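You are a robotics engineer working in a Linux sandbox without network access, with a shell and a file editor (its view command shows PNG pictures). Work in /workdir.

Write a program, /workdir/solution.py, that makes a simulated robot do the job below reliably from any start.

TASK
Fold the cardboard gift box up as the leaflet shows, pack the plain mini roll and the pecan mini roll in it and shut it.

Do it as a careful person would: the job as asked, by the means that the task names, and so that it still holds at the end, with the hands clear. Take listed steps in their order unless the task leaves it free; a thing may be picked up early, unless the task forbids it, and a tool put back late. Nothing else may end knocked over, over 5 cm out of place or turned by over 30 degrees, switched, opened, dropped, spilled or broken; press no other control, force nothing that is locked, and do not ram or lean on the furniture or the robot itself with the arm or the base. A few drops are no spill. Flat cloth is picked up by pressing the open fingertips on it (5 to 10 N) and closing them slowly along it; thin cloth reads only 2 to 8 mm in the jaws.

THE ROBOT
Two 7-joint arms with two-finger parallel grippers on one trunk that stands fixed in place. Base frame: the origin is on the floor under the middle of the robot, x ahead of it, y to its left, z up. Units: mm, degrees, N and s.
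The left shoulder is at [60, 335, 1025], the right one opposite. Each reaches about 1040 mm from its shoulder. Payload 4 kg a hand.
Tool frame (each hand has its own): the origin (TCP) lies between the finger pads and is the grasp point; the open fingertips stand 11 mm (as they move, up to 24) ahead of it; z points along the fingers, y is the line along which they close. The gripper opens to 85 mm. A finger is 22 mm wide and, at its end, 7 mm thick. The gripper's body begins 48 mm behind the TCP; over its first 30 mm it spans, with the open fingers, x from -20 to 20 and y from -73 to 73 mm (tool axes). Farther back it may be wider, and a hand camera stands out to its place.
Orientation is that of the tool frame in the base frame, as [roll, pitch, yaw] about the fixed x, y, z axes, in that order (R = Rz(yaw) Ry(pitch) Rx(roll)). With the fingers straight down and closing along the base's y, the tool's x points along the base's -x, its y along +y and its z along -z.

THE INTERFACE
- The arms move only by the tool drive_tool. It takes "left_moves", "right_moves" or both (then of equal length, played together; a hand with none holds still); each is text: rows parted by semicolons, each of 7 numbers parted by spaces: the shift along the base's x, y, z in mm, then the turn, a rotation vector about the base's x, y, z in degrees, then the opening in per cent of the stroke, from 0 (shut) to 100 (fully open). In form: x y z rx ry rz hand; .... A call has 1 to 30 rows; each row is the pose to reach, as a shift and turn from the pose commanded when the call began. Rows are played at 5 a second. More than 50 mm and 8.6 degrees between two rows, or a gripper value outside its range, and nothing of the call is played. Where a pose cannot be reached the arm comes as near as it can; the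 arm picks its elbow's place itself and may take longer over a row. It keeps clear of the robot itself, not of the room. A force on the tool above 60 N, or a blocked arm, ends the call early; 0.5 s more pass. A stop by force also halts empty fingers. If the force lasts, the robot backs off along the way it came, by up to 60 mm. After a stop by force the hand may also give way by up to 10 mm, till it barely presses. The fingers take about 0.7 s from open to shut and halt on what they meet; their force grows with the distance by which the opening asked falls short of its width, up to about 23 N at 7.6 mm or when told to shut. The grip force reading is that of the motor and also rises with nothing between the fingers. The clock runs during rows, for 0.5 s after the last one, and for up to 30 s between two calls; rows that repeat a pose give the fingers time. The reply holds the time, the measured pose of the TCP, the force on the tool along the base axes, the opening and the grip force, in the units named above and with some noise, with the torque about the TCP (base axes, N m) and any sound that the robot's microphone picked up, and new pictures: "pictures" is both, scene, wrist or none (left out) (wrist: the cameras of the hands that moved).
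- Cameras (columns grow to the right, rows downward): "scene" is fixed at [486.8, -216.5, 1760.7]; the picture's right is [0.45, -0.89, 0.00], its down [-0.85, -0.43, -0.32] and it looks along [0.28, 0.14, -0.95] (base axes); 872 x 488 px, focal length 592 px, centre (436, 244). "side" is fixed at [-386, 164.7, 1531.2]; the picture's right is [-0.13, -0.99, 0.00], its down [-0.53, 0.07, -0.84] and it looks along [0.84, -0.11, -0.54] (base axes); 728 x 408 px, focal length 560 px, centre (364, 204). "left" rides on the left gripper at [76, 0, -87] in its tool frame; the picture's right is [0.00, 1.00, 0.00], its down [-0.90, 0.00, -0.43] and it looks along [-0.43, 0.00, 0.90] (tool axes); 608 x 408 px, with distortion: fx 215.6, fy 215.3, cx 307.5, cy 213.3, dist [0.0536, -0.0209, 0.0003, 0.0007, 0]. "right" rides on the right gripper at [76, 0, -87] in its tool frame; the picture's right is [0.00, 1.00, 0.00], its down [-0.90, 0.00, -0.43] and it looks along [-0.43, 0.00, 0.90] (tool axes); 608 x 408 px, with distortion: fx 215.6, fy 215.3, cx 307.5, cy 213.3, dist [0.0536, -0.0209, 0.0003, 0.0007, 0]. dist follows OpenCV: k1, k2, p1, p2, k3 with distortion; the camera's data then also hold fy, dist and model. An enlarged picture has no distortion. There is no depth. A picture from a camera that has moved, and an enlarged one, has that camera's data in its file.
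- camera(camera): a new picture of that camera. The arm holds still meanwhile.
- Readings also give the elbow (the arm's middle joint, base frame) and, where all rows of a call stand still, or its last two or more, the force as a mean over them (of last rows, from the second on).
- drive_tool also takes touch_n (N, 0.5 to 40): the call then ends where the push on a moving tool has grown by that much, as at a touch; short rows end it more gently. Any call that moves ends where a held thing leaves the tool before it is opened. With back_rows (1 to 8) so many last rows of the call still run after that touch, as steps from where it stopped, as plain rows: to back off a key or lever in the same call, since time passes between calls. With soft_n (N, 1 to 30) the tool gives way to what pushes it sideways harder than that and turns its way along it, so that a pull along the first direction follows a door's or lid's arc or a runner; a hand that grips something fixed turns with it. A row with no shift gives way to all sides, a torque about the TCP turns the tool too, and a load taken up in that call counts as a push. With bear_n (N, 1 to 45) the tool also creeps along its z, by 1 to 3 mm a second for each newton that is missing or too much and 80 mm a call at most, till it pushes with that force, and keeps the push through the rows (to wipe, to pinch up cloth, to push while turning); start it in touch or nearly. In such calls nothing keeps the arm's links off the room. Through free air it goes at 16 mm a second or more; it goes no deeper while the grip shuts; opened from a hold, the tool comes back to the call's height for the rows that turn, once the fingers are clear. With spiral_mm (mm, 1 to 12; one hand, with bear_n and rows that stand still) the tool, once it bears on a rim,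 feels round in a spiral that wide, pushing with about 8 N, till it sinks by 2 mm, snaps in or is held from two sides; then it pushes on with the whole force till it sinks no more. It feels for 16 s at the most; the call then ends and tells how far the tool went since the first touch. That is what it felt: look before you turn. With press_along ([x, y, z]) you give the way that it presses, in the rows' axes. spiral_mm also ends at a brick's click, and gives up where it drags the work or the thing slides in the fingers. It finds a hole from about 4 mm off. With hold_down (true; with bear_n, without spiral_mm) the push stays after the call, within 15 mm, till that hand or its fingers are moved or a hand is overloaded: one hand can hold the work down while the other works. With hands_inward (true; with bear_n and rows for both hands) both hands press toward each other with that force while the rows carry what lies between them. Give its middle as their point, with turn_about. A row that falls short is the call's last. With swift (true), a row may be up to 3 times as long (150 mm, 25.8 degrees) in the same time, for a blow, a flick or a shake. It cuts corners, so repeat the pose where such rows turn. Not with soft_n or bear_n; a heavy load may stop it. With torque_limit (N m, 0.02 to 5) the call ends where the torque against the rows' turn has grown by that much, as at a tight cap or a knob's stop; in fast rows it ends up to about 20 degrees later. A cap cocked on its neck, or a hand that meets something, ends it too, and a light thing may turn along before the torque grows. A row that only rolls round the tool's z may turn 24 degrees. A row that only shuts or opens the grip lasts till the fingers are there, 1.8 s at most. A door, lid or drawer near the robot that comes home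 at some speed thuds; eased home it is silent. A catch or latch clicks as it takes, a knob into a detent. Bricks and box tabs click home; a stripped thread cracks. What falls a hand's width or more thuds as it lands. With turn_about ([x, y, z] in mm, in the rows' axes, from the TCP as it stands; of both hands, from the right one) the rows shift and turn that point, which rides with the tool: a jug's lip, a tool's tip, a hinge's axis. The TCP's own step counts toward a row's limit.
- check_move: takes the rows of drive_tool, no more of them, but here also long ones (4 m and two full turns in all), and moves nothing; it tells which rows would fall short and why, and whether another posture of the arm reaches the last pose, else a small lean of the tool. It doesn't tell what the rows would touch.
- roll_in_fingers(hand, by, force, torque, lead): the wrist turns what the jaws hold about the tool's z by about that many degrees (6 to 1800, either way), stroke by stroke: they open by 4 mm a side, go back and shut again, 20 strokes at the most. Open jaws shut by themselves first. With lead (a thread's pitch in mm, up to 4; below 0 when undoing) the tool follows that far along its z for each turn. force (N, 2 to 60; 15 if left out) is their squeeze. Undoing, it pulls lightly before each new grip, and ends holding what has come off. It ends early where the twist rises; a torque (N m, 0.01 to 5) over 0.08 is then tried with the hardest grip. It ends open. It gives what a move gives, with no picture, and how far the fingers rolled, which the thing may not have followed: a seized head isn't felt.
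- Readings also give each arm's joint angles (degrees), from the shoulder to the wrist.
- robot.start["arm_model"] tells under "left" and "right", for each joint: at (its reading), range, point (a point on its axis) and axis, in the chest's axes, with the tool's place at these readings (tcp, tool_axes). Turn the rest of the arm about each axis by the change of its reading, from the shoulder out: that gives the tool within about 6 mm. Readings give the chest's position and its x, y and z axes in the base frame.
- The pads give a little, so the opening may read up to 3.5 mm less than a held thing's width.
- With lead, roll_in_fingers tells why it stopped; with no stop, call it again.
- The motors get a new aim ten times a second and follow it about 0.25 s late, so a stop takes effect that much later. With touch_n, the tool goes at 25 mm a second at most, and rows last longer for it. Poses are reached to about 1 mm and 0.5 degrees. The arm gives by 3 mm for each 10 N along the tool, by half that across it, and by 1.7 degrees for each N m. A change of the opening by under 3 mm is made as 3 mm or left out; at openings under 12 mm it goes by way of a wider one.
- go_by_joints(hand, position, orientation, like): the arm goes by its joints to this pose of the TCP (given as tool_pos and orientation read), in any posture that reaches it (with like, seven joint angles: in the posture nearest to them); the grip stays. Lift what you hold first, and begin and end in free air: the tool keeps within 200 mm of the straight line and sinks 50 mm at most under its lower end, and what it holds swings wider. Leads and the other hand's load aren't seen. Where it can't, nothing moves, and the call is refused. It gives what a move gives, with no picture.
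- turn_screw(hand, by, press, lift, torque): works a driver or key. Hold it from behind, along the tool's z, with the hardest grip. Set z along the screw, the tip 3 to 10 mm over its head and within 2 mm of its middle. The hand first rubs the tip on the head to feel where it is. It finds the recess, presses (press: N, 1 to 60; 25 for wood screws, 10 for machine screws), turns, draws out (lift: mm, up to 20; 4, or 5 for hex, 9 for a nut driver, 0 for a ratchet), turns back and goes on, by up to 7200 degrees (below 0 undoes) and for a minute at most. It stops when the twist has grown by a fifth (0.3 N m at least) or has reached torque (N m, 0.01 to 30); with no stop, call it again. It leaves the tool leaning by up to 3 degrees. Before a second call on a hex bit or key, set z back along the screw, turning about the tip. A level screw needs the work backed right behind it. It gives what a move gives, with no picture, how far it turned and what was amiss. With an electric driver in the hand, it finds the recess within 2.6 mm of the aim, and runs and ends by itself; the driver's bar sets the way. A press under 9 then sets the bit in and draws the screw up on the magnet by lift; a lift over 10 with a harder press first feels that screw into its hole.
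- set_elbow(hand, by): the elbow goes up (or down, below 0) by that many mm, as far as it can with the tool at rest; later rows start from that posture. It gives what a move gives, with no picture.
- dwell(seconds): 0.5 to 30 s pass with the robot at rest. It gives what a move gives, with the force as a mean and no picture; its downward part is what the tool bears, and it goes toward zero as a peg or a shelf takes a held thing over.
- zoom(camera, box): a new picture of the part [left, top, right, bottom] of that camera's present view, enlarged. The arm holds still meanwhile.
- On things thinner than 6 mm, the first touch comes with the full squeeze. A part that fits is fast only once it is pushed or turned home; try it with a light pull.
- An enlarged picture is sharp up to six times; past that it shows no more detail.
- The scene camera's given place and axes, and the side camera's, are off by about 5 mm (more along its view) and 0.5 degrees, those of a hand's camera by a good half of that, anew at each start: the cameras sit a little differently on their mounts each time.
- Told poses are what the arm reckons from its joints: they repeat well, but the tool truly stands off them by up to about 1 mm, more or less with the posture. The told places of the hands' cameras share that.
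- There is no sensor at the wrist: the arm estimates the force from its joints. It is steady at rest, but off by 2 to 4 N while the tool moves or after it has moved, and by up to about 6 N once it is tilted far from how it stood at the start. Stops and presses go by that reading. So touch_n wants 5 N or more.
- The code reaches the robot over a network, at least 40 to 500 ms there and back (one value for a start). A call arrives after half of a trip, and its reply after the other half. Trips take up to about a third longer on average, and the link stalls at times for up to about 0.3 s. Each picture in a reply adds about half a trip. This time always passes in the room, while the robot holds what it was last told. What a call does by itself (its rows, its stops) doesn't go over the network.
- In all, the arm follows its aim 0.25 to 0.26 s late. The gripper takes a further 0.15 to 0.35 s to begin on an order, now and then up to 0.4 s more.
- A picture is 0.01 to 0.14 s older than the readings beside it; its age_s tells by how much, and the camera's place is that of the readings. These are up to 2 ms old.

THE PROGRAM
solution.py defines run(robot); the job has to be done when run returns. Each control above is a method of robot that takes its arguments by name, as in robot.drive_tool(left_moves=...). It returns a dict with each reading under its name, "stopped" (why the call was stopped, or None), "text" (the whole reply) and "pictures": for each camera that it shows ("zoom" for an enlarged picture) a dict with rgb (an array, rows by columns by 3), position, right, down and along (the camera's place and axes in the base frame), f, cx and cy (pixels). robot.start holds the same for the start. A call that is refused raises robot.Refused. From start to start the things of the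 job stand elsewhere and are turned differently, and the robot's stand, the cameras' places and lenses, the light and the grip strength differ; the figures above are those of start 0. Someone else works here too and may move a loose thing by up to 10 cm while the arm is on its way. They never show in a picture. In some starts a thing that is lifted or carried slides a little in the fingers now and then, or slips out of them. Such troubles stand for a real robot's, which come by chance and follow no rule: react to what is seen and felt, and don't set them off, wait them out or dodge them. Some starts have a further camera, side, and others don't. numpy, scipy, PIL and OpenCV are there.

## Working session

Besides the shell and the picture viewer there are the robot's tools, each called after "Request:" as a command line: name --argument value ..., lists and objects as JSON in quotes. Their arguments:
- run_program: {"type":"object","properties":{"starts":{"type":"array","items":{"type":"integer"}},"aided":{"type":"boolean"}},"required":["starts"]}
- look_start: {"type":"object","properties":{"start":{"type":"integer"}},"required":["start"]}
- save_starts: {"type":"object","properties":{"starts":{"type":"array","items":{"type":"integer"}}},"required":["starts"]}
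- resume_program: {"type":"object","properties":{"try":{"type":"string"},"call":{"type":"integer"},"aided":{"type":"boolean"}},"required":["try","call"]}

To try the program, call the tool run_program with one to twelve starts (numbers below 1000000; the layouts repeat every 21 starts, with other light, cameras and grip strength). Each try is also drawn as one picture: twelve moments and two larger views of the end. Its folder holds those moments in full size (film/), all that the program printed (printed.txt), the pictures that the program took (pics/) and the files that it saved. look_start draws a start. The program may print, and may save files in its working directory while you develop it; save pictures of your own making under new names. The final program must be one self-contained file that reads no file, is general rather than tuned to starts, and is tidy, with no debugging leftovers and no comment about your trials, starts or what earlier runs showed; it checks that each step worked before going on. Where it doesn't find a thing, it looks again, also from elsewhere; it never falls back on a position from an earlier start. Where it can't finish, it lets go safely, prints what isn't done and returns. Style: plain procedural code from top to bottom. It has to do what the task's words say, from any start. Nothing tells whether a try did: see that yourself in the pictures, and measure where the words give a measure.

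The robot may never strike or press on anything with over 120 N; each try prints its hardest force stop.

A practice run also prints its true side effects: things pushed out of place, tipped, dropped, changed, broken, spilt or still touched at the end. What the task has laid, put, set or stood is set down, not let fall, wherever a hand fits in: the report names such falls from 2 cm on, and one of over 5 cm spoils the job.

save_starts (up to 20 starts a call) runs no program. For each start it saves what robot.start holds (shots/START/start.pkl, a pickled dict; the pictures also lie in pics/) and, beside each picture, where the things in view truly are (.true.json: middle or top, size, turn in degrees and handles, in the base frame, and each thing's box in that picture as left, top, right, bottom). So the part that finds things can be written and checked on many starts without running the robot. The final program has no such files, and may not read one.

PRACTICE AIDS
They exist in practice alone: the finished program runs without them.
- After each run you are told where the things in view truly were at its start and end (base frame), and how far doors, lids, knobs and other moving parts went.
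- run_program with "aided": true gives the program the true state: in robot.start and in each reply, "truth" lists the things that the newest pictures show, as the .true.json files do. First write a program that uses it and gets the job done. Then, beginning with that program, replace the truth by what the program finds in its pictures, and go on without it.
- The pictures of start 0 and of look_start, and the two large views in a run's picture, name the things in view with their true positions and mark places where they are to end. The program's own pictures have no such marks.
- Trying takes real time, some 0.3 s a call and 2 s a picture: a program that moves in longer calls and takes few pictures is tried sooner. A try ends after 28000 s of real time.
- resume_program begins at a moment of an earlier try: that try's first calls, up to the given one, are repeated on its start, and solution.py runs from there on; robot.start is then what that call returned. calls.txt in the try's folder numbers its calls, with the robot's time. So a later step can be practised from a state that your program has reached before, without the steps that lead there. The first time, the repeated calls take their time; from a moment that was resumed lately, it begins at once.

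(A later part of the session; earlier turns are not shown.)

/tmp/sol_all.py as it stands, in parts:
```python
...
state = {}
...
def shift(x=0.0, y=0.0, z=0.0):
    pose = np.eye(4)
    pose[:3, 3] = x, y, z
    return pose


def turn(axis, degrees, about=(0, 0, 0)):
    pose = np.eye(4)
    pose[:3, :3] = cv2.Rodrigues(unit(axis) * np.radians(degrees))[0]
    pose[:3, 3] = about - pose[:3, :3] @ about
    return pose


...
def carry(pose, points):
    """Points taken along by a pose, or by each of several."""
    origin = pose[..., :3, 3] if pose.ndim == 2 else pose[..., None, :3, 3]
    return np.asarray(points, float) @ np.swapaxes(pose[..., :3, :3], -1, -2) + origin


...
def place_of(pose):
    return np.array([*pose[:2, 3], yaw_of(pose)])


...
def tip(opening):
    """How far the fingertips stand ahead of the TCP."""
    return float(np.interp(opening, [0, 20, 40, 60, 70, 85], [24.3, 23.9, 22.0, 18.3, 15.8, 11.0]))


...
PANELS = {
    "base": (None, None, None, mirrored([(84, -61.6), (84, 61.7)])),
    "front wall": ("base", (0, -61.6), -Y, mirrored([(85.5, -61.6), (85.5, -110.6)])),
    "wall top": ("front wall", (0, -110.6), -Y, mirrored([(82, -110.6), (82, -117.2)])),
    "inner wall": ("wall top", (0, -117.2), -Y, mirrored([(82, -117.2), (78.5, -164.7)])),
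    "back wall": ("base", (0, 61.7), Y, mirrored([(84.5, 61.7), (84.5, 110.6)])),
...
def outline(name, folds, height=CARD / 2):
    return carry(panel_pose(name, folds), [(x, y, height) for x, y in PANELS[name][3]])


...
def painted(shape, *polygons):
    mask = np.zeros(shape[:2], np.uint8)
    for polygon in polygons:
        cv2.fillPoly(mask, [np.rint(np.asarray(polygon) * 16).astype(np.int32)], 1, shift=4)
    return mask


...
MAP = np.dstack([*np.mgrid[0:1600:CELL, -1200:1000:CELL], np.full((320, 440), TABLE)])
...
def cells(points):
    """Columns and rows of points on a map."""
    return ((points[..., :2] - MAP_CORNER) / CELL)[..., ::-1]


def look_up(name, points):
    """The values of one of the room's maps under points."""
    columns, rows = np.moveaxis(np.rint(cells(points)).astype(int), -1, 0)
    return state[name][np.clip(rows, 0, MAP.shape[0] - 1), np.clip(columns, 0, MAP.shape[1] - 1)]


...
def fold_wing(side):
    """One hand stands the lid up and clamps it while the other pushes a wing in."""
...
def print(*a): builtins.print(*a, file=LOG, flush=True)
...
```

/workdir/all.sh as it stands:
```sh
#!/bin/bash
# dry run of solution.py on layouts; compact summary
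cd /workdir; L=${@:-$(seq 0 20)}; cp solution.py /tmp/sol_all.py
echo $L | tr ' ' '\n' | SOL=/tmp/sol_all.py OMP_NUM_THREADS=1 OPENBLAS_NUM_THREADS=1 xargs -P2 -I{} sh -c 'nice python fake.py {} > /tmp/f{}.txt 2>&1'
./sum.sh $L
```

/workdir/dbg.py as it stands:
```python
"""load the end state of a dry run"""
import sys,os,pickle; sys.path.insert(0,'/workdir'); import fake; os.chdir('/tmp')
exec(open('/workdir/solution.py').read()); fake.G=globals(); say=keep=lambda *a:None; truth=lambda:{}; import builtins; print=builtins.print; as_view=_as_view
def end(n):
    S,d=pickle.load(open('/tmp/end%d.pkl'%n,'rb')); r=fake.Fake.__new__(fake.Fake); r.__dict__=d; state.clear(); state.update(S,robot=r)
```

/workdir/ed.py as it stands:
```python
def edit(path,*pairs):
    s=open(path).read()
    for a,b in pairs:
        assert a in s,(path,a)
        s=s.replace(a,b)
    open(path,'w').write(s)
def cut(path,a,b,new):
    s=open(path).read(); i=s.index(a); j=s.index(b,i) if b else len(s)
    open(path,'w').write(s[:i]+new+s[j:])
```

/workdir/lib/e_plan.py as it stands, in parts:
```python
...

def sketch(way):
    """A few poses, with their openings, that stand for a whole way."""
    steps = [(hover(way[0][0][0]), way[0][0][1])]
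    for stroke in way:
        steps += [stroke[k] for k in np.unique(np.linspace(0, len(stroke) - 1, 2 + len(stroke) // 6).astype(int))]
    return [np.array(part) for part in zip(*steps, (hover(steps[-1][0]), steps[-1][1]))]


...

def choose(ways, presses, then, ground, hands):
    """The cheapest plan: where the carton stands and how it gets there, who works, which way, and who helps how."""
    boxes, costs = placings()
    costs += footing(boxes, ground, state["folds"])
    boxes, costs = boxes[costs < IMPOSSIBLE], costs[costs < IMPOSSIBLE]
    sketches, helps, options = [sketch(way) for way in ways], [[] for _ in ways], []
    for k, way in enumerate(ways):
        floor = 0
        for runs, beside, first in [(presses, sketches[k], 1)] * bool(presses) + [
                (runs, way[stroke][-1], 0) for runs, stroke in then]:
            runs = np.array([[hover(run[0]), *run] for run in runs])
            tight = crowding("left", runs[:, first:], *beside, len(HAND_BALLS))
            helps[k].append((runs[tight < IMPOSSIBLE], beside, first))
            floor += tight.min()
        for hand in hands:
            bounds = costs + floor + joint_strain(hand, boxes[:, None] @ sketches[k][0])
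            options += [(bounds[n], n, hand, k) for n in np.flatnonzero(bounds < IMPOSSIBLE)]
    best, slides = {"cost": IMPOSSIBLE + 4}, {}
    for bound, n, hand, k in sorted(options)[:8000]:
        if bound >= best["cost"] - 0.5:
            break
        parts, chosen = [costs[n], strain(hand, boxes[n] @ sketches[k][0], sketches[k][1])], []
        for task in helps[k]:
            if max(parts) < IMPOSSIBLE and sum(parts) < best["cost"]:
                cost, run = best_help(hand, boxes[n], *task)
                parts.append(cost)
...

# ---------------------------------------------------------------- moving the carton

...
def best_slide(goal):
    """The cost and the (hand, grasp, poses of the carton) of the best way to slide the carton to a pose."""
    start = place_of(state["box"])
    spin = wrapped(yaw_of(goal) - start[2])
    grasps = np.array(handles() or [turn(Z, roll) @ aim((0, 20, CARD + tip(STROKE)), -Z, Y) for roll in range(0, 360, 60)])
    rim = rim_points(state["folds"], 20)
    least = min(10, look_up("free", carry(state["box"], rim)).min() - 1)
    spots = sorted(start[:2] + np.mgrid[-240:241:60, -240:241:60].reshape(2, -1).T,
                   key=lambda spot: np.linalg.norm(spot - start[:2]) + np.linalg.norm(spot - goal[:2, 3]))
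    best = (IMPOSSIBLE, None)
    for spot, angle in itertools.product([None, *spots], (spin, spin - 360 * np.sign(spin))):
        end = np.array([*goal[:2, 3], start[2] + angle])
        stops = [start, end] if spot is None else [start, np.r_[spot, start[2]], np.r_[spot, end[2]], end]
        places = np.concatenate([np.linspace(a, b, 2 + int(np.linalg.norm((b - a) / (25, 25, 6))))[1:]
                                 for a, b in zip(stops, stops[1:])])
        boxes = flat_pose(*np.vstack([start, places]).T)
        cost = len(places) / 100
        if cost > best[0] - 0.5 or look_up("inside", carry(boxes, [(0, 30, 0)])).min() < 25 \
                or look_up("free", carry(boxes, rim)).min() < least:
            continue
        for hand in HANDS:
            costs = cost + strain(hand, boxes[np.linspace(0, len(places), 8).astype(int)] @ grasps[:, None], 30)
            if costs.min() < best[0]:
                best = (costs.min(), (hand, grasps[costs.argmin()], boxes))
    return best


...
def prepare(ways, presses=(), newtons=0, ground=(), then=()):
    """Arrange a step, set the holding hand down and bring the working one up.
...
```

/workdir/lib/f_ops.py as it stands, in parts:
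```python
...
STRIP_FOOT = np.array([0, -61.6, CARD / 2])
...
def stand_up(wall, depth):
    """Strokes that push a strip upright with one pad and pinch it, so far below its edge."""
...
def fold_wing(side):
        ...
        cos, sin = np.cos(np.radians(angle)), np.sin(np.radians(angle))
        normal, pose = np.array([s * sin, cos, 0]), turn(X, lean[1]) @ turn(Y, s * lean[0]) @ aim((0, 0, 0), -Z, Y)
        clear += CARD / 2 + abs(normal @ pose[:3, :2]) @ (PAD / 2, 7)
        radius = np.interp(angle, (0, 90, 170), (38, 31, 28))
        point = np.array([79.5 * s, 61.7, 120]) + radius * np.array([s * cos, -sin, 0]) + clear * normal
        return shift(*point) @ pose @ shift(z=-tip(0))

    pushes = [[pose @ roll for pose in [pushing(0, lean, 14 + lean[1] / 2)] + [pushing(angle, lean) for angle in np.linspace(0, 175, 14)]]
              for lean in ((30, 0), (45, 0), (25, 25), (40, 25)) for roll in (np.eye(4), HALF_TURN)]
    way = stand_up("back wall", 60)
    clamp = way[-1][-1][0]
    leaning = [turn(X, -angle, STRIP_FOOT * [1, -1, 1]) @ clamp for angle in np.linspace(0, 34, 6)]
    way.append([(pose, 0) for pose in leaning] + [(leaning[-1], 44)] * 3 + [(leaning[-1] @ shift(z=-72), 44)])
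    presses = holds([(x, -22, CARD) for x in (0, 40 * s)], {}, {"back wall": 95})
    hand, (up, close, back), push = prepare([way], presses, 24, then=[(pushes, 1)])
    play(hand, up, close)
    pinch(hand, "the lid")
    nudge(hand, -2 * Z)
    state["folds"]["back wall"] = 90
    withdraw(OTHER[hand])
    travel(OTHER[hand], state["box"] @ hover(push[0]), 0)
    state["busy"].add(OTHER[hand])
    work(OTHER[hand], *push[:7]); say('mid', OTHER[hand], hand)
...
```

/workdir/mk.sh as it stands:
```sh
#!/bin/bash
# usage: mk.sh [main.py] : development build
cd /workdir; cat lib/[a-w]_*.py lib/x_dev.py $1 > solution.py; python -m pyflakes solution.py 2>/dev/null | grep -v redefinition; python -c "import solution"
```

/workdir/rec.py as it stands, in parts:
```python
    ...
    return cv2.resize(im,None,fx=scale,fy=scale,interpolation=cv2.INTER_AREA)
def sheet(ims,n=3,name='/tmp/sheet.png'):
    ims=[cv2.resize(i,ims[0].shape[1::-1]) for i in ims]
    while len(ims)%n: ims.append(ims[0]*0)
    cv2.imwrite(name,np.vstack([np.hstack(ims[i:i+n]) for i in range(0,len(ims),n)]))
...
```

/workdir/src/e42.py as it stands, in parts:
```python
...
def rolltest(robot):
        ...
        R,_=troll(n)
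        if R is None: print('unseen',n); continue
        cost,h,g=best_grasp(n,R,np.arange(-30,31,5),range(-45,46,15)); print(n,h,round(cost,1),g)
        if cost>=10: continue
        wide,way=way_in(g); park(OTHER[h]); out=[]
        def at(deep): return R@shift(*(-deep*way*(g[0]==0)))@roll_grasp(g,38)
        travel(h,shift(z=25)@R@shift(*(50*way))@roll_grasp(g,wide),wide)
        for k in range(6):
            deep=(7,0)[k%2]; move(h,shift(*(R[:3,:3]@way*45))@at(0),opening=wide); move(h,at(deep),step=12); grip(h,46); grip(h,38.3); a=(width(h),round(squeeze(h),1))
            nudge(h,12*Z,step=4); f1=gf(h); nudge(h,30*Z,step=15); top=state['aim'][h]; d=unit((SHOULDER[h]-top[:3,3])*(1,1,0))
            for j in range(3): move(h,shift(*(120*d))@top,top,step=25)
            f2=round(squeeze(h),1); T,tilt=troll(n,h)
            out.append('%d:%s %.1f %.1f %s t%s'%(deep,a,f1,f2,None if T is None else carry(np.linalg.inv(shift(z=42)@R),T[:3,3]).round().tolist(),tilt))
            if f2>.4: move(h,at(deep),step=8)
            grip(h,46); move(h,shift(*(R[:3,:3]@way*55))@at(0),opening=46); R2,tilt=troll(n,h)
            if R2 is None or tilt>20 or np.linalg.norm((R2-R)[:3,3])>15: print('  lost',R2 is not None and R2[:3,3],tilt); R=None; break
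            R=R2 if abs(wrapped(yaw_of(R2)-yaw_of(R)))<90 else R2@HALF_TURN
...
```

```bash
cd /workdir; sed -i 's/a=(width(h),round(squeeze(h),1))/a="%.1f\/%.1f"%(width(h),squeeze(h))/' src/e42.py; ./mk.sh; cat > /tmp/t.py <<'EOF'
exec(open('/workdir/dbg.py').read()); end(19)
import time
src=open('/workdir/lib/e_plan.py').read(); src=src[src.index('def choose'):src.index('# ---------------------------------------------------------------- moving')]
exec(src.replace('    best, slides =','    print(len(boxes),len(options))\n    best, slides ='))
print(place_of(state['box']),state['leaflet'])
im=np.dstack([np.clip(state['free']*8,0,255),(state['inside']>0)*120,painted(MAP.shape,*[cells(carry(state['box'],outline(n,state['folds']))) for n in PANELS])*255]).astype(np.uint8)[::-1,::-1]
cv2.imwrite('/tmp/sheet.png',im[50:])
_bs=best_slide; _bh=best_help; _st=strain; N=Counter(); L=[]; M=[]
def best_slide(g):
    r=_bs(g); L.append((*place_of(g),r[0])); return r
def best_help(h,box,runs,beside,first):
    r=_bh(h,box,runs,beside,first); N[first,bool(r[0]<10)]+=1
    return r
t0=time.time()
try: fold_wing('right')
except Trouble as t: print(t)
print(N,len(L),time.time()-t0); print(np.array(L)[:8])
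EOF
python /tmp/t.py 2>&1 | cut -c1-150 | head -30
```

```text
[675.6 225.1  44.2] [1126.   62.  180.]
5038 1103
there is no place where the hands can do this
Counter({(1, False): 780, (1, True): 94, (0, False): 93, (0, True): 1}) 1 1.7375924587249756
[[625.  75. 105.  10.]]
```

View /tmp/sheet.png

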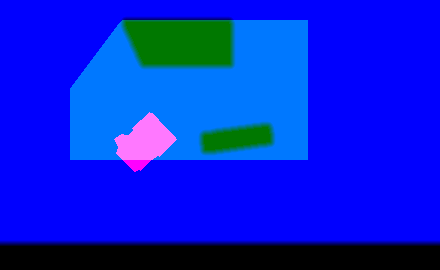

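```bash
cd /workdir; python - <<'EOF'
from ed import *
edit('lib/e_plan.py',('''least = min(10, look_up("free", carry(state["box"], rim)).min() - 1)''','''least = min(10, look_up("free", carry(np.array([state["box"], goal]), rim)).min() - 3)'''),
('''def sketch(way):''','''def leaning(way, degrees):
    """A way with the hand leaning along the box's x, about its fingertips."""
    return [[(turn(Y, degrees, carry(pose, (0, 0, tip(opening)))) @ pose, opening) for pose, opening in stroke]
            for stroke in way]


def sketch(way):'''))
edit('lib/f_ops.py',("((30, 0), (45, 0), (25, 25), (40, 25))","((30, 0), (45, 0), (25, 25), (40, 25), (15, 10))"),
('''    way = stand_up("back wall", 60)
    clamp = way[-1][-1][0]
    leaning = [turn(X, -angle, STRIP_FOOT * [1, -1, 1]) @ clamp for angle in np.linspace(0, 34, 6)]
    way.append([(pose, 0) for pose in leaning] + [(leaning[-1], 44)] * 3 + [(leaning[-1] @ shift(z=-72), 44)])
''','''    ways = [leaning(stand_up("back wall", 59), lean) for lean in (0, -15 * s)]
    for way in ways:
        easing = [turn(X, -angle, STRIP_FOOT * [1, -1, 1]) @ way[-1][-1][0] for angle in np.linspace(0, 34, 6)]
        way.append([(pose, 0) for pose in easing] + [(easing[-1], 44)] * 3 + [(easing[-1] @ shift(z=-74), 44)])
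'''),("prepare([way], presses, 24","prepare(ways, presses, 24"))
EOF
./mk.sh; python /tmp/t.py 2>&1 | cut -c1-150 | head -16
```

```text
[675.6 225.1  44.2] [1126.   62.  180.]
5038 2363
PLAN 7.9 [2.7 3.  1.8 0.3] right [675. 100.] 90 slide
  glance l None
SEEN #626 [675. 100.  90.] None 
== fold in the right wing
5064 2373
PLAN 5.1 [0.  3.  1.8 0.3] right [675. 100.] 90 
  glance l None
  glance r None
Counter({(1, False): 2152, (1, True): 399, (0, False): 354, (0, True): 2}) 1 8.51612114906311
[[675.  100.   90.    0.1]]
```

```bash
cd /workdir; ./mk.sh; cp solution.py /tmp/sol_bg.py; sed 's#cp solution.py /tmp/sol_all.py#cp ${SRC:-solution.py} /tmp/sol_all.py#; s/nice python/nice -n 19 python/' -i all.sh; (SRC=/tmp/sol_bg.py nohup ./all.sh > /tmp/all.txt 2>&1 &); sleep 2; ./mk.sh src/e42.py
```

```text
(no output)
```

Request:
run_program --starts '[17,59,30,51,32,24,25,22,27,35,28,40]' --aided true

```text
start 17: the program ran to its end; ended at 620 s after 411 calls; force stops 0; side effects: gx plain broken; gx pecan broken; picture: runs/088_start17/film.png
truly, at the start (base frame, mm): cardboard gift box middle [582.0, 95.0, 741.0], turned 69.0 degrees; plain mini roll middle [844.0, -72.0, 767.0], turned -60.0 degrees; cardboard gift box inside top [580.0, 95.0, 743.0], turned 69.0 degrees; pecan mini roll middle [923.0, -211.0, 767.0], turned -60.0 degrees; cardboard gift box right back ear middle [541.0, 227.0, 741.0], turned to 0.0 degrees (shut 90.0, open 0.0); cardboard gift box back wall middle [501.0, 126.0, 741.0], turned to -0.0 degrees (shut 90.0, open 0.0); cardboard gift box right lid wing middle [458.0, 247.0, 741.0], turned to 0.0 degrees (shut 90.0, open 0.0); cardboard gift box lid middle [426.0, 155.0, 741.0], turned to -0.0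 degrees (shut 90.0, open 0.0); cardboard gift box right side middle [621.0, 196.0, 741.0], turned to 0.0 degrees (shut 90.0, open 0.0); cardboard gift box left side middle [542.0, -7.0, 741.0], turned to 0.0 degrees (shut 90.0, open 0.0); cardboard gift box left front ear middle [624.0, -38.0, 741.0], turned to -0.0 degrees (shut 90.0, open 0.0); cardboard gift box lid flap middle [354.0, 183.0, 741.0], turned to 0.0 degrees (shut 90.0, open 0.0); cardboard gift box left back ear middle [462.0, 25.0, 741.0], turned to 0.0 degrees (shut 90.0, open 0.0); cardboard gift box left lid wing middle [388.0, 65.0, 741.0], turned to 0.0 degrees (shut 90.0, open 0.0); cardboard gift box right front ear middle [702.0, 164.0, 741.0], turned to -0.0 degrees (shut 90.0, open 0.0); cardboard gift box front wall middle [662.0, 63.0, 741.0], turned to -0.0 degrees (shut 90.0, open 0.0)
truly, at the end (base frame, mm): cardboard gift box middle [582.0, 95.0, 741.0], turned 69.0 degrees; plain mini roll middle [843.0, -87.0, 767.0], turned -63.0 degrees; cardboard gift box inside top [580.0, 95.0, 743.0], turned 69.0 degrees; pecan mini roll middle [914.0, -213.0, 766.0], turned -49.0 degrees; cardboard gift box right lid wing middle [458.0, 247.0, 741.0], turned to 0.0 degrees (shut 90.0, open 0.0); cardboard gift box lid flap middle [354.0, 183.0, 741.0], turned to 0.0 degrees (shut 90.0, open 0.0); cardboard gift box lid middle [426.0, 155.0, 741.0], turned to -0.0 degrees (shut 90.0, open 0.0); cardboard gift box right back ear middle [541.0, 227.0, 741.0], turned to 0.0 degrees (shut 90.0, open 0.0); cardboard gift box back wall middle [501.0, 126.0, 741.0], turned to -0.0 degrees (shut 90.0, open 0.0)
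truly, parts that move: cardboard gift box right back ear turns from 90 (shut) to 0 (open) degrees: 0 at the start, 0 to 0 on the way, 0 at the end; cardboard gift box back wall turns from 90 (shut) to 0 (open) degrees: -0 at the start, -0 to -0 on the way, -0 at the end; cardboard gift box right lid wing turns from 90 (shut) to 0 (open) degrees: 0 at the start, 0 to 0 on the way, 0 at the end; cardboard gift box lid turns from 90 (shut) to 0 (open) degrees: -0 at the start, -0 to -0 on the way, -0 at the end; cardboard gift box right side turns from 90 (shut) to 0 (open) degrees: 0 at the start, 0 to 0 on the way, 0 at the end; cardboard gift box left side turns from 90 (shut) to 0 (open) degrees: 0 at the start, 0 to 0 on the way, 0 at the end; cardboard gift box left front ear turns from 90 (shut) to 0 (open) degrees: -0 at the start, -0 to -0 on the way, -0 at the end; cardboard gift box lid flap turns from 90 (shut) to 0 (open) degrees: 0 at the start, 0 to 0 on the way, 0 at the end

start 59: the program ran to its end; ended at 114 s after 57 calls; force stops 0; side effects: pecan mini roll was let fall 3 cm into its place; picture: runs/088_start59/film.png
truly, at the start (base frame, mm): cardboard gift box middle [582.0, 94.0, 741.0], turned 69.0 degrees; plain mini roll middle [844.0, -72.0, 767.0], turned -60.0 degrees; cardboard gift box inside top [580.0, 95.0, 743.0], turned 69.0 degrees; pecan mini roll middle [923.0, -211.0, 767.0], turned -60.0 degrees; cardboard gift box right back ear middle [541.0, 227.0, 741.0], turned to 0.0 degrees (shut 90.0, open 0.0); cardboard gift box back wall middle [501.0, 126.0, 741.0], turned to -0.0 degrees (shut 90.0, open 0.0); cardboard gift box right lid wing middle [458.0, 247.0, 741.0], turned to 0.0 degrees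 (shut 90.0, open 0.0); cardboard gift box lid middle [426.0, 155.0, 741.0], turned to -0.0 degrees (shut 90.0, open 0.0); cardboard gift box right side middle [621.0, 196.0, 741.0], turned to 0.0 degrees (shut 90.0, open 0.0); cardboard gift box lid flap middle [355.0, 183.0, 741.0], turned to 0.0 degrees (shut 90.0, open 0.0); cardboard gift box left lid wing middle [388.0, 65.0, 741.0], turned to 0.0 degrees (shut 90.0, open 0.0); cardboard gift box left back ear middle [462.0, 24.0, 741.0], turned to 0.0 degrees (shut 90.0, open 0.0); cardboard gift box right front ear middle [703.0, 164.0, 741.0], turned to -0.0 degrees (shut 90.0, open 0.0); cardboard gift box front wall middle [662.0, 63.0, 741.0], turned to -0.0 degrees (shut 90.0, open 0.0); cardboard gift box left side middle [542.0, -7.0, 741.0], turned to 0.0 degrees (shut 90.0, open 0.0); cardboard gift box left front ear middle [624.0, -38.0, 741.0], turned to -0.0 degrees (shut 90.0, open 0.0)
truly, at the end (base frame, mm): cardboard gift box middle [582.0, 94.0, 741.0], turned 69.0 degrees; plain mini roll middle [831.0, -62.0, 767.0], turned -59.0 degrees; cardboard gift box inside top [580.0, 95.0, 743.0], turned 69.0 degrees; pecan mini roll middle [905.0, -203.0, 767.0], turned -52.0 degrees; cardboard gift box right lid wing middle [458.0, 247.0, 741.0], turned to 0.0 degrees (shut 90.0, open 0.0); cardboard gift box lid flap middle [355.0, 183.0, 741.0], turned to 0.0 degrees (shut 90.0, open 0.0); cardboard gift box lid middle [426.0, 155.0, 741.0], turned to -0.0 degrees (shut 90.0, open 0.0); cardboard gift box right back ear middle [541.0, 227.0, 741.0], turned to 0.0 degrees (shut 90.0, open 0.0); cardboard gift box back wall middle [501.0, 126.0, 741.0], turned to -0.0 degrees (shut 90.0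, open 0.0)
truly, parts that move: cardboard gift box right back ear turns from 90 (shut) to 0 (open) degrees: 0 at the start, 0 to 0 on the way, 0 at the end; cardboard gift box back wall turns from 90 (shut) to 0 (open) degrees: -0 at the start, -0 to -0 on the way, -0 at the end; cardboard gift box right lid wing turns from 90 (shut) to 0 (open) degrees: 0 at the start, 0 to 0 on the way, 0 at the end; cardboard gift box lid turns from 90 (shut) to 0 (open) degrees: -0 at the start, -0 to -0 on the way, -0 at the end; cardboard gift box right side turns from 90 (shut) to 0 (open) degrees: 0 at the start, 0 to 0 on the way, 0 at the end; cardboard gift box lid flap turns from 90 (shut) to 0 (open) degrees: 0 at the start, 0 to 0 on the way, 0 at the end; cardboard gift box left lid wing turns from 90 (shut) to 0 (open) degrees: 0 at the start, 0 to 0 on the way, 0 at the end; cardboard gift box left back ear turns from 90 (shut) to 0 (open) degrees: 0 at the start, 0 to 0 on the way, 0 at the end

start 30: the program ran to its end; ended at 586 s after 408 calls; force stops 0; side effects: gx plain broken; picture: runs/088_start30/film.png
truly, at the start (base frame, mm): cardboard gift box middle [453.0, -201.0, 741.0], turned -28.0 degrees; plain mini roll middle [692.0, -737.0, 767.0], turned 148.0 degrees; cardboard gift box inside top [453.0, -199.0, 743.0], turned -28.0 degrees; pecan mini roll middle [557.0, -652.0, 767.0], turned 148.0 degrees; cardboard gift box back wall middle [493.0, -124.0, 741.0], turned to -0.0 degrees (shut 90.0, open 0.0); cardboard gift box lid middle [531.0, -53.0, 741.0], turned to -0.0 degrees (shut 90.0, open 0.0); cardboard gift box right lid wing middle [618.0, -95.0, 741.0], turned to 0.0 degrees (shut 90.0, open 0.0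); cardboard gift box right back ear middle [588.0, -175.0, 741.0], turned to 0.0 degrees (shut 90.0, open 0.0); cardboard gift box lid flap middle [566.0, 15.0, 741.0], turned to 0.0 degrees (shut 90.0, open 0.0); cardboard gift box left lid wing middle [446.0, -5.0, 741.0], turned to 0.0 degrees (shut 90.0, open 0.0); cardboard gift box left back ear middle [397.0, -74.0, 741.0], turned to 0.0 degrees (shut 90.0, open 0.0); cardboard gift box right side middle [549.0, -251.0, 741.0], turned to 0.0 degrees (shut 90.0, open 0.0); cardboard gift box left side middle [356.0, -150.0, 741.0], turned to 0.0 degrees (shut 90.0, open 0.0); cardboard gift box front wall middle [412.0, -277.0, 741.0], turned to -0.0 degrees (shut 90.0, open 0.0); cardboard gift box right front ear middle [508.0, -328.0, 741.0], turned to -0.0 degrees (shut 90.0, open 0.0); cardboard gift box wall top middle [399.0, -302.0, 741.0], turned to -0.0 degrees (shut 90.0, open 0.0)
truly, at the end (base frame, mm): cardboard gift box middle [453.0, -201.0, 741.0], turned -28.0 degrees; plain mini roll middle [667.0, -729.0, 767.0], turned 151.0 degrees; cardboard gift box inside top [453.0, -199.0, 743.0], turned -28.0 degrees; pecan mini roll middle [461.0, -595.0, 764.0], turned 148.0 degrees; cardboard gift box inner wall middle [387.0, -326.0, 741.0], turned to -0.0 degrees (shut 90.0, open 0.0); cardboard gift box wall top middle [399.0, -302.0, 741.0], turned to -0.0 degrees (shut 90.0, open 0.0); cardboard gift box front wall middle [412.0, -277.0, 741.0], turned to -0.0 degrees (shut 90.0, open 0.0); cardboard gift box left front ear middle [316.0, -227.0, 741.0], turned to -0.0 degrees (shut 90.0, open 0.0); cardboard gift box right front ear middle [508.0, -328.0, 741.0], turned to -0.0 degrees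 (shut 90.0, open 0.0); cardboard gift box left side middle [356.0, -150.0, 741.0], turned to 0.0 degrees (shut 90.0, open 0.0); cardboard gift box right side middle [549.0, -251.0, 741.0], turned to 0.0 degrees (shut 90.0, open 0.0); cardboard gift box back wall middle [493.0, -124.0, 741.0], turned to -0.0 degrees (shut 90.0, open 0.0)
truly, parts that move: cardboard gift box back wall turns from 90 (shut) to 0 (open) degrees: -0 at the start, -0 to -0 on the way, -0 at the end; cardboard gift box lid turns from 90 (shut) to 0 (open) degrees: -0 at the start, -0 to -0 on the way, -0 at the end; cardboard gift box right lid wing turns from 90 (shut) to 0 (open) degrees: 0 at the start, 0 to 0 on the way, 0 at the end; cardboard gift box right back ear turns from 90 (shut) to 0 (open) degrees: 0 at the start, 0 to 0 on the way, 0 at the end; cardboard gift box lid flap turns from 90 (shut) to 0 (open) degrees: 0 at the start, 0 to 0 on the way, 0 at the end; cardboard gift box left lid wing turns from 90 (shut) to 0 (open) degrees: 0 at the start, 0 to 0 on the way, 0 at the end; cardboard gift box left back ear turns from 90 (shut) to 0 (open) degrees: 0 at the start, 0 to 0 on the way, 0 at the end; cardboard gift box right side turns from 90 (shut) to 0 (open) degrees: 0 at the start, 0 to 0 on the way, 0 at the end

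start 51: the program ran to its end; ended at 176 s after 114 calls; force stops 0; side effects: plain mini roll was let fall 3 cm into its place; pecan mini roll was let fall 4 cm into its place; picture: runs/088_start51/film.png
truly, at the start (base frame, mm): cardboard gift box middle [453.0, -200.0, 741.0], turned -28.0 degrees; plain mini roll middle [693.0, -737.0, 767.0], turned 148.0 degrees; cardboard gift box inside top [453.0, -199.0, 743.0], turned -28.0 degrees; pecan mini roll middle [557.0, -651.0, 767.0], turned 148.0 degrees; cardboard gift box left back ear middle [397.0, -74.0, 741.0], turned to 0.0 degrees (shut 90.0, open 0.0); cardboard gift box left lid wing middle [446.0, -5.0, 741.0], turned to 0.0 degrees (shut 90.0, open 0.0); cardboard gift box left side middle [356.0, -150.0, 741.0], turned to 0.0 degrees (shut 90.0, open 0.0); cardboard gift box back wall middle [493.0, -124.0, 741.0], turned to -0.0 degrees (shut 90.0, open 0.0); cardboard gift box lid middle [531.0, -52.0, 741.0], turned to -0.0 degrees (shut 90.0, open 0.0); cardboard gift box left front ear middle [316.0, -227.0, 741.0], turned to -0.0 degrees (shut 90.0, open 0.0); cardboard gift box lid flap middle [566.0, 15.0, 741.0], turned to 0.0 degrees (shut 90.0, open 0.0); cardboard gift box front wall middle [412.0, -277.0, 741.0], turned to -0.0 degrees (shut 90.0, open 0.0); cardboard gift box right lid wing middle [618.0, -95.0, 741.0], turned to 0.0 degrees (shut 90.0, open 0.0); cardboard gift box right back ear middle [589.0, -175.0, 741.0], turned to 0.0 degrees (shut 90.0, open 0.0); cardboard gift box wall top middle [399.0, -301.0, 741.0], turned to -0.0 degrees (shut 90.0, open 0.0); cardboard gift box right side middle [549.0, -251.0, 741.0], turned to 0.0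 degrees (shut 90.0, open 0.0)
truly, at the end (base frame, mm): cardboard gift box middle [453.0, -200.0, 741.0], turned -28.0 degrees; plain mini roll middle [614.0, -686.0, 767.0], turned 148.0 degrees; cardboard gift box inside top [453.0, -199.0, 743.0], turned -28.0 degrees; pecan mini roll middle [429.0, -559.0, 759.0], turned 148.0 degrees; cardboard gift box inner wall middle [387.0, -326.0, 741.0], turned to -0.0 degrees (shut 90.0, open 0.0); cardboard gift box wall top middle [399.0, -301.0, 741.0], turned to -0.0 degrees (shut 90.0, open 0.0); cardboard gift box front wall middle [412.0, -277.0, 741.0], turned to -0.0 degrees (shut 90.0, open 0.0); cardboard gift box left front ear middle [316.0, -227.0, 741.0], turned to -0.0 degrees (shut 90.0, open 0.0); cardboard gift box right front ear middle [508.0, -328.0, 741.0], turned to -0.0 degrees (shut 90.0, open 0.0); cardboard gift box left side middle [356.0, -150.0, 741.0], turned to 0.0 degrees (shut 90.0, open 0.0); cardboard gift box right side middle [549.0, -251.0, 741.0], turned to 0.0 degrees (shut 90.0, open 0.0); cardboard gift box back wall middle [493.0, -124.0, 741.0], turned to -0.0 degrees (shut 90.0, open 0.0)
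truly, parts that move: cardboard gift box left back ear turns from 90 (shut) to 0 (open) degrees: 0 at the start, 0 to 0 on the way, 0 at the end; cardboard gift box left lid wing turns from 90 (shut) to 0 (open) degrees: 0 at the start, 0 to 0 on the way, 0 at the end; cardboard gift box left side turns from 90 (shut) to 0 (open) degrees: 0 at the start, 0 to 0 on the way, 0 at the end; cardboard gift box back wall turns from 90 (shut) to 0 (open) degrees: -0 at the start, -0 to -0 on the way, -0 at the end; cardboard gift box lid turns from 90 (shut) to 0 (open) degrees: -0 at the start, -0 to -0 on the way, -0 at the end; cardboard gift box left front ear turns from 90 (shut) to 0 (open) degrees: -0 at the start, -0 to -0 on the way, -0 at the end; cardboard gift box lid flap turns from 90 (shut) to 0 (open) degrees: 0 at the start, 0 to 0 on the way, 0 at the end; cardboard gift box front wall turns from 90 (shut) to 0 (open) degrees: -0 at the start, -0 to -0 on the way, -0 at the end

start 32: the program ran to its end; ended at 552 s after 411 calls; force stops 0; side effects: none; picture: runs/088_start32/film.png
truly, at the start (base frame, mm): cardboard gift box middle [401.0, -216.0, 741.0], turned 151.0 degrees; plain mini roll middle [403.0, -618.0, 767.0], turned -6.0 degrees; cardboard gift box inside top [401.0, -218.0, 743.0], turned 151.0 degrees; pecan mini roll middle [562.0, -635.0, 767.0], turned -6.0 degrees; narrow serving board middle [482.0, -626.0, 744.0], turned -96.0 degrees; cardboard gift box right front ear middle [348.0, -88.0, 741.0], turned to -0.0 degrees (shut 90.0, open 0.0); cardboard gift box inner wall middle [469.0, -92.0, 741.0], turned to -0.0 degrees (shut 90.0, open 0.0); cardboard gift box wall top middle [456.0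, -116.0, 741.0], turned to -0.0 degrees (shut 90.0, open 0.0); cardboard gift box front wall middle [443.0, -141.0, 741.0], turned to -0.0 degrees (shut 90.0, open 0.0); cardboard gift box left lid wing middle [406.0, -412.0, 741.0], turned to 0.0 degrees (shut 90.0, open 0.0); cardboard gift box right side middle [306.0, -164.0, 741.0], turned to 0.0 degrees (shut 90.0, open 0.0); cardboard gift box left back ear middle [456.0, -344.0, 741.0], turned to 0.0 degrees (shut 90.0, open 0.0); cardboard gift box lid flap middle [285.0, -430.0, 741.0], turned to 0.0 degrees (shut 90.0, open 0.0); cardboard gift box left front ear middle [539.0, -191.0, 741.0], turned to -0.0 degrees (shut 90.0, open 0.0); cardboard gift box lid middle [321.0, -363.0, 741.0], turned to -0.0 degrees (shut 90.0, open 0.0); cardboard gift box right back ear middle [265.0, -240.0, 741.0], turned to 0.0 degrees (shut 90.0, open 0.0)
truly, at the end (base frame, mm): cardboard gift box middle [401.0, -216.0, 741.0], turned 151.0 degrees; plain mini roll middle [343.0, -608.0, 767.0], turned 17.0 degrees; cardboard gift box inside top [401.0, -218.0, 743.0], turned 151.0 degrees; pecan mini roll middle [563.0, -637.0, 767.0], turned -6.0 degrees; cardboard gift box lid middle [321.0, -363.0, 741.0], turned to -0.0 degrees (shut 90.0, open 0.0); cardboard gift box lid flap middle [285.0, -430.0, 741.0], turned to 0.0 degrees (shut 90.0, open 0.0); cardboard gift box left lid wing middle [406.0, -412.0, 741.0], turned to 0.0 degrees (shut 90.0, open 0.0); cardboard gift box back wall middle [360.0, -292.0, 741.0], turned to -0.0 degrees (shut 90.0, open 0.0); cardboard gift box right lid wing middle [234.0, -319.0, 741.0], turned to 0.0 degrees (shut 90.0, open 0.0); cardboard gift box left back ear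 middle [456.0, -344.0, 741.0], turned to 0.0 degrees (shut 90.0, open 0.0); cardboard gift box right back ear middle [265.0, -240.0, 741.0], turned to 0.0 degrees (shut 90.0, open 0.0); cardboard gift box left side middle [497.0, -268.0, 741.0], turned to 0.0 degrees (shut 90.0, open 0.0); cardboard gift box right side middle [306.0, -164.0, 741.0], turned to 0.0 degrees (shut 90.0, open 0.0); cardboard gift box front wall middle [443.0, -141.0, 741.0], turned to -0.0 degrees (shut 90.0, open 0.0); narrow serving board middle [483.0, -626.0, 744.0], turned -96.0 degrees; cardboard gift box left front ear middle [539.0, -191.0, 741.0], turned to -0.0 degrees (shut 90.0, open 0.0)
truly, parts that move: cardboard gift box right front ear turns from 90 (shut) to 0 (open) degrees: -0 at the start, -0 to -0 on the way, -0 at the end; cardboard gift box inner wall turns from 90 (shut) to 0 (open) degrees: -0 at the start, -0 to -0 on the way, -0 at the end; cardboard gift box wall top turns from 90 (shut) to 0 (open) degrees: -0 at the start, -0 to -0 on the way, -0 at the end; cardboard gift box front wall turns from 90 (shut) to 0 (open) degrees: -0 at the start, -0 to -0 on the way, -0 at the end; cardboard gift box left lid wing turns from 90 (shut) to 0 (open) degrees: 0 at the start, 0 to 0 on the way, 0 at the end; cardboard gift box right side turns from 90 (shut) to 0 (open) degrees: 0 at the start, 0 to 0 on the way, 0 at the end; cardboard gift box left back ear turns from 90 (shut) to 0 (open) degrees: 0 at the start, 0 to 0 on the way, 0 at the end; cardboard gift box lid flap turns from 90 (shut) to 0 (open) degrees: 0 at the start, 0 to 0 on the way, 0 at the end

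start 24: the program ran to its end; ended at 702 s after 349 calls; force stops 0; side effects: gift box on the floor; picture: runs/088_start24/film.png
truly, at the start (base frame, mm): cardboard gift box middle [614.0, 179.0, 741.0], turned -163.0 degrees; plain mini roll middle [870.0, -194.0, 767.0], turned 163.0 degrees; cardboard gift box inside top [614.0, 177.0, 743.0], turned -163.0 degrees; pecan mini roll middle [718.0, -147.0, 767.0], turned 163.0 degrees; cardboard gift box right side middle [510.0, 148.0, 741.0], turned to 0.0 degrees (shut 90.0, open 0.0); cardboard gift box right front ear middle [485.0, 232.0, 741.0], turned to -0.0 degrees (shut 90.0, open 0.0); cardboard gift box right back ear middle [534.0, 66.0, 741.0], turned to 0.0 degrees (shut 90.0, open 0.0); cardboard gift box front wall middle [589.0, 262.0, 741.0], turned to -0.0 degrees (shut 90.0, open 0.0); cardboard gift box wall top middle [581.0, 288.0, 741.0], turned to -0.0 degrees (shut 90.0, open 0.0); cardboard gift box back wall middle [638.0, 96.0, 741.0], turned to -0.0 degrees (shut 90.0, open 0.0); cardboard gift box inner wall middle [573.0, 315.0, 741.0], turned to -0.0 degrees (shut 90.0, open 0.0); cardboard gift box right lid wing middle [569.0, -12.0, 741.0], turned to 0.0 degrees (shut 90.0, open 0.0); cardboard gift box left side middle [718.0, 210.0, 741.0], turned to 0.0 degrees (shut 90.0, open 0.0); cardboard gift box lid middle [661.0, 19.0, 741.0], turned to -0.0 degrees (shut 90.0, open 0.0); cardboard gift box left front ear middle [693.0, 294.0, 741.0], turned to -0.0 degrees (shut 90.0, open 0.0); cardboard gift box left back ear middle [742.0, 128.0, 741.0], turned to 0.0 degrees (shut 90.0, open 0.0)
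truly, at the end (base frame, mm): cardboard gift box middle [361.0, 208.0, 2.0], turned -16.0 degrees; plain mini roll middle [870.0, -194.0, 767.0], turned 163.0 degrees; cardboard gift box inside top [362.0, 210.0, 3.0], turned -16.0 degrees; pecan mini roll middle [718.0, -147.0, 767.0], turned 163.0 degrees
truly, parts that move: cardboard gift box right side turns from 90 (shut) to 0 (open) degrees: 0 at the start, 0 to 146.8 on the way, 87.7 at the end; cardboard gift box right front ear turns from 90 (shut) to 0 (open) degrees: -0 at the start, -27.9 to 150.5 on the way, 89.3 at the end; cardboard gift box right back ear turns from 90 (shut) to 0 (open) degrees: 0 at the start, -27.9 to 150.6 on the way, 86.7 at the end; cardboard gift box front wall turns from 90 (shut) to 0 (open) degrees: -0 at the start, -1.3 to 90.7 on the way, 86.6 at the end; cardboard gift box wall top turns from 90 (shut) to 0 (open) degrees: -0 at the start, -0.6 to 59.3 on the way, 40.3 at the end; cardboard gift box back wall turns from 90 (shut) to 0 (open) degrees: -0 at the start, -0.8 to 3 on the way, -0.7 at the end; cardboard gift box inner wall turns from 90 (shut) to 0 (open) degrees: -0 at the start, -0.9 to 126.9 on the way, 101.3 at the end; cardboard gift box right lid wing turns from 90 (shut) to 0 (open) degrees: 0 at the start, 0 to 0.2 on the way, 0.2 at the end

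start 25: the program ran to its end; ended at 776 s after 357 calls; force stops 0; side effects: none; picture: runs/088_start25/film.png
truly, at the start (base frame, mm): cardboard gift box middle [583.0, -18.0, 741.0], turned -170.0 degrees; plain mini roll middle [850.0, -222.0, 767.0], turned -63.0 degrees; cardboard gift box inside top [583.0, -20.0, 743.0], turned -170.0 degrees; pecan mini roll middle [923.0, -365.0, 767.0], turned -63.0 degrees; cardboard gift box right front ear middle [461.0, 49.0, 741.0], turned to -0.0 degrees (shut 90.0, open 0.0); cardboard gift box wall top middle [564.0, 94.0, 741.0], turned to -0.0 degrees (shut 90.0, open 0.0); cardboard gift box inner wall middle [559.0, 121.0, 741.0], turned to -0.0 degrees (shut 90.0, open 0.0); cardboard gift box front wall middle [568.0, 67.0, 741.0], turned to -0.0 degrees (shut 90.0, open 0.0); cardboard gift box right side middle [476.0, -37.0, 741.0], turned to 0.0 degrees (shut 90.0, open 0.0); cardboard gift box right lid wing middle [515.0, -203.0, 741.0], turned to 0.0 degrees (shut 90.0, open 0.0); cardboard gift box lid flap middle [624.0, -259.0, 741.0], turned to 0.0 degrees (shut 90.0, open 0.0); cardboard gift box right back ear middle [490.0, -121.0, 741.0], turned to 0.0 degrees (shut 90.0, open 0.0); cardboard gift box lid middle [611.0, -183.0, 741.0], turned to -0.0 degrees (shut 90.0, open 0.0); cardboard gift box left front ear middle [675.0, 86.0, 741.0], turned to -0.0 degrees (shut 90.0, open 0.0); cardboard gift box back wall middle [597.0, -104.0, 741.0], turned to -0.0 degrees (shut 90.0, open 0.0); cardboard gift box left side middle [690.0, 0.0, 741.0], turned to 0.0 degrees (shut 90.0, open 0.0)
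truly, at the end (base frame, mm): cardboard gift box middle [340.0, 342.0, 741.0], turned -156.0 degrees; plain mini roll middle [850.0, -222.0, 767.0], turned -63.0 degrees; cardboard gift box inside top [341.0, 340.0, 743.0], turned -156.0 degrees; pecan mini roll middle [923.0, -365.0, 767.0], turned -63.0 degrees; cardboard gift box inner wall middle [311.0, 408.0, 797.0], turned to 70.7 degrees (shut 90.0, open 0.0); cardboard gift box wall top middle [302.0, 427.0, 783.0], turned to 31.2 degrees (shut 90.0, open 0.0); cardboard gift box left front ear middle [369.0, 420.0, 769.0], turned to 86.9 degrees (shut 90.0, open 0.0); cardboard gift box right front ear middle [264.0, 373.0, 768.0], turned to 87.0 degrees (shut 90.0, open 0.0); cardboard gift box front wall middle [309.0, 412.0, 760.0], turned to 50.1 degrees (shut 90.0, open 0.0); cardboard gift box left side middle [419.0, 377.0, 766.0], turned to 83.6 degrees (shut 90.0, open 0.0); cardboard gift box right side middle [262.0, 307.0, 766.0], turned to 85.7 degrees (shut 90.0, open 0.0); cardboard gift box left back ear middle [419.0, 311.0, 769.0], turned to 86.5 degrees (shut 90.0, open 0.0); cardboard gift box right back ear middle [311.0, 263.0, 768.0], turned to 86.3 degrees (shut 90.0, open 0.0); cardboard gift box back wall middle [375.0, 263.0, 742.0], turned to 0.5 degrees (shut 90.0, open 0.0); cardboard gift box lid middle [408.0, 189.0, 742.0], turned to -0.6 degrees (shut 90.0, open 0.0); cardboard gift box left lid wing middle [498.0, 226.0, 742.0], turned to 0.1 degrees (shut 90.0, open 0.0)
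truly, parts that move: cardboard gift box right front ear turns from 90 (shut) to 0 (open) degrees: -0 at the start, -27.9 to 149.7 on the way, 87 at the end; cardboard gift box wall top turns from 90 (shut) to 0 (open) degrees: -0 at the start, -0.6 to 58.8 on the way, 31.2 at the end; cardboard gift box inner wall turns from 90 (shut) to 0 (open) degrees: -0 at the start, -0.3 to 125.3 on the way, 70.7 at the end; cardboard gift box front wall turns from 90 (shut) to 0 (open) degrees: -0 at the start, -0 to 90.5 on the way, 50.1 at the end; cardboard gift box right side turns from 90 (shut) to 0 (open) degrees: 0 at the start, 0 to 146.8 on the way, 85.7 at the end; cardboard gift box right lid wing turns from 90 (shut) to 0 (open) degrees: 0 at the start, 0 to 0.2 on the way, 0.2 at the end; cardboard gift box lid flap turns from 90 (shut) to 0 (open) degrees: 0 at the start, 0 to 0 on the way, 0 at the end; cardboard gift box right back ear turns from 90 (shut) to 0 (open) degrees: 0 at the start, -27.9 to 149.9 on the way, 86.3 at the end

start 22: the program ran to its end; ended at 1180 s after 673 calls; force stops 0; side effects: none; picture: runs/088_start22/film.png
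truly, at the start (base frame, mm): cardboard gift box middle [534.0, -49.0, 741.0], turned 59.0 degrees; plain mini roll middle [730.0, -224.0, 767.0], turned -64.0 degrees; cardboard gift box inside top [533.0, -48.0, 743.0], turned 59.0 degrees; pecan mini roll middle [800.0, -367.0, 767.0], turned -64.0 degrees; cardboard gift box left front ear middle [554.0, -187.0, 741.0], turned to -0.0 degrees (shut 90.0, open 0.0); cardboard gift box right lid wing middle [438.0, 122.0, 741.0], turned to 0.0 degrees (shut 90.0, open 0.0); cardboard gift box left side middle [478.0, -142.0, 741.0], turned to 0.0 degrees (shut 90.0, open 0.0); cardboard gift box right back ear middle [516.0, 88.0, 741.0], turned to 0.0 degrees (shut 90.0, open 0.0); cardboard gift box lid middle [390.0, 37.0, 741.0], turned to -0.0 degrees (shut 90.0, open 0.0); cardboard gift box back wall middle [460.0, -5.0, 741.0], turned to -0.0 degrees (shut 90.0, open 0.0); cardboard gift box lid flap middle [324.0, 76.0, 741.0], turned to 0.0 degrees (shut 90.0, open 0.0); cardboard gift box left back ear middle [405.0, -98.0, 741.0], turned to 0.0 degrees (shut 90.0, open 0.0); cardboard gift box right side middle [590.0, 45.0, 741.0], turned to 0.0 degrees (shut 90.0, open 0.0); leaflet middle [689.0, 239.0, 873.0], turned -62.0 degrees; cardboard gift box left lid wing middle [338.0, -45.0, 741.0], turned to 0.0 degrees (shut 90.0, open 0.0); cardboard gift box front wall middle [608.0, -93.0, 741.0], turned to -0.0 degrees (shut 90.0, open 0.0)
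truly, at the end (base frame, mm): cardboard gift box middle [581.0, -19.0, 741.0], turned 137.0 degrees; plain mini roll middle [555.0, -45.0, 762.0], turned -43.0 degrees; cardboard gift box inside top [580.0, -20.0, 743.0], turned 137.0 degrees; pecan mini roll middle [593.0, -6.0, 762.0], turned -43.0 degrees
truly, parts that move: cardboard gift box left front ear turns from 90 (shut) to 0 (open) degrees: -0 at the start, -45.6 to 149.3 on the way, 89.6 at the end; cardboard gift box right lid wing turns from 90 (shut) to 0 (open) degrees: 0 at the start, 0 to 169.2 on the way, 98.6 at the end; cardboard gift box left side turns from 90 (shut) to 0 (open) degrees: 0 at the start, 0 to 151.1 on the way, 89.8 at the end; cardboard gift box right back ear turns from 90 (shut) to 0 (open) degrees: 0 at the start, -28.2 to 149.8 on the way, 89.4 at the end; cardboard gift box lid turns from 90 (shut) to 0 (open) degrees: -0 at the start, -0.4 to 95.5 on the way, 95.5 at the end; cardboard gift box back wall turns from 90 (shut) to 0 (open) degrees: -0 at the start, -1 to 88.6 on the way, 87.7 at the end; cardboard gift box lid flap turns from 90 (shut) to 0 (open) degrees: 0 at the start, -1.5 to 103.4 on the way, 84 at the end; cardboard gift box left back ear turns from 90 (shut) to 0 (open) degrees: 0 at the start, -45.6 to 150.7 on the way, 89.4 at the end

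start 27: the program ran to its end; ended at 1245 s after 679 calls; force stops 0; side effects: gx pecan was dropped, not set down; pecan mini roll was let fall 7 cm into its place; picture: runs/088_start27/film.png
truly, at the start (base frame, mm): cardboard gift box middle [546.0, -10.0, 741.0], turned -107.0 degrees; plain mini roll middle [893.0, -191.0, 767.0], turned 85.0 degrees; cardboard gift box inside top [547.0, -10.0, 743.0], turned -107.0 degrees; pecan mini roll middle [907.0, -32.0, 767.0], turned 85.0 degrees; cardboard gift box right side middle [514.0, -114.0, 741.0], turned to 0.0 degrees (shut 90.0, open 0.0); cardboard gift box right back ear middle [596.0, -139.0, 741.0], turned to 0.0 degrees (shut 90.0, open 0.0); cardboard gift box right front ear middle [430.0, -88.0, 741.0], turned to -0.0 degrees (shut 90.0, open 0.0); cardboard gift box left front ear middle [494.0, 120.0, 741.0], turned to -0.0 degrees (shut 90.0, open 0.0); cardboard gift box left side middle [578.0, 94.0, 741.0], turned to 0.0 degrees (shut 90.0, open 0.0); cardboard gift box right lid wing middle [680.0, -153.0, 741.0], turned to 0.0 degrees (shut 90.0, open 0.0); leaflet middle [747.0, 342.0, 873.0], turned -29.0 degrees; cardboard gift box wall top middle [437.0, 24.0, 741.0], turned to -0.0 degrees (shut 90.0, open 0.0); cardboard gift box inner wall middle [410.0, 32.0, 741.0], turned to -0.0 degrees (shut 90.0, open 0.0); cardboard gift box front wall middle [463.0, 16.0, 741.0], turned to -0.0 degrees (shut 90.0, open 0.0); cardboard gift box back wall middle [628.0, -35.0, 741.0], turned to -0.0 degrees (shut 90.0, open 0.0); cardboard gift box left back ear middle [660.0, 69.0, 741.0], turned to 0.0 degrees (shut 90.0, open 0.0)
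truly, at the end (base frame, mm): cardboard gift box middle [474.0, 23.0, 741.0], turned -59.0 degrees; plain mini roll middle [505.0, 40.0, 762.0], turned -59.0 degrees; cardboard gift box inside top [476.0, 24.0, 743.0], turned -59.0 degrees; pecan mini roll middle [494.0, -95.0, 759.0], turned -154.0 degrees; cardboard gift box left lid wing middle [554.0, 160.0, 820.0], turned to 97.4 degrees (shut 90.0, open 0.0); cardboard gift box left side middle [431.0, 95.0, 766.0], turned to 89.8 degrees (shut 90.0, open 0.0); cardboard gift box left back ear middle [496.0, 102.0, 766.0], turned to 87.1 degrees (shut 90.0, open 0.0)
truly, parts that move: cardboard gift box right side turns from 90 (shut) to 0 (open) degrees: 0 at the start, 0 to 148 on the way, 89.8 at the end; cardboard gift box right back ear turns from 90 (shut) to 0 (open) degrees: 0 at the start, -32.7 to 150.4 on the way, 87.3 at the end; cardboard gift box right front ear turns from 90 (shut) to 0 (open) degrees: -0 at the start, -32.7 to 149.6 on the way, 89.6 at the end; cardboard gift box left front ear turns from 90 (shut) to 0 (open) degrees: -0 at the start, -28.2 to 150.6 on the way, 89.6 at the end; cardboard gift box left side turns from 90 (shut) to 0 (open) degrees: 0 at the start, 0 to 146.9 on the way, 89.8 at the end; cardboard gift box right lid wing turns from 90 (shut) to 0 (open) degrees: 0 at the start, 0 to 172 on the way, 101.7 at the end; cardboard gift box wall top turns from 90 (shut) to 0 (open) degrees: -0 at the start, -0.5 to 94.2 on the way, 93.5 at the end; cardboard gift box inner wall turns from 90 (shut) to 0 (open) degrees: -0 at the start, -0 to 128.1 on the way, 85.7 at the end

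start 35: the program ran to its end; ended at 803 s after 431 calls; force stops 0; side effects: gift box front is still touched; gift box inner is still touched; picture: runs/088_start35/film.png
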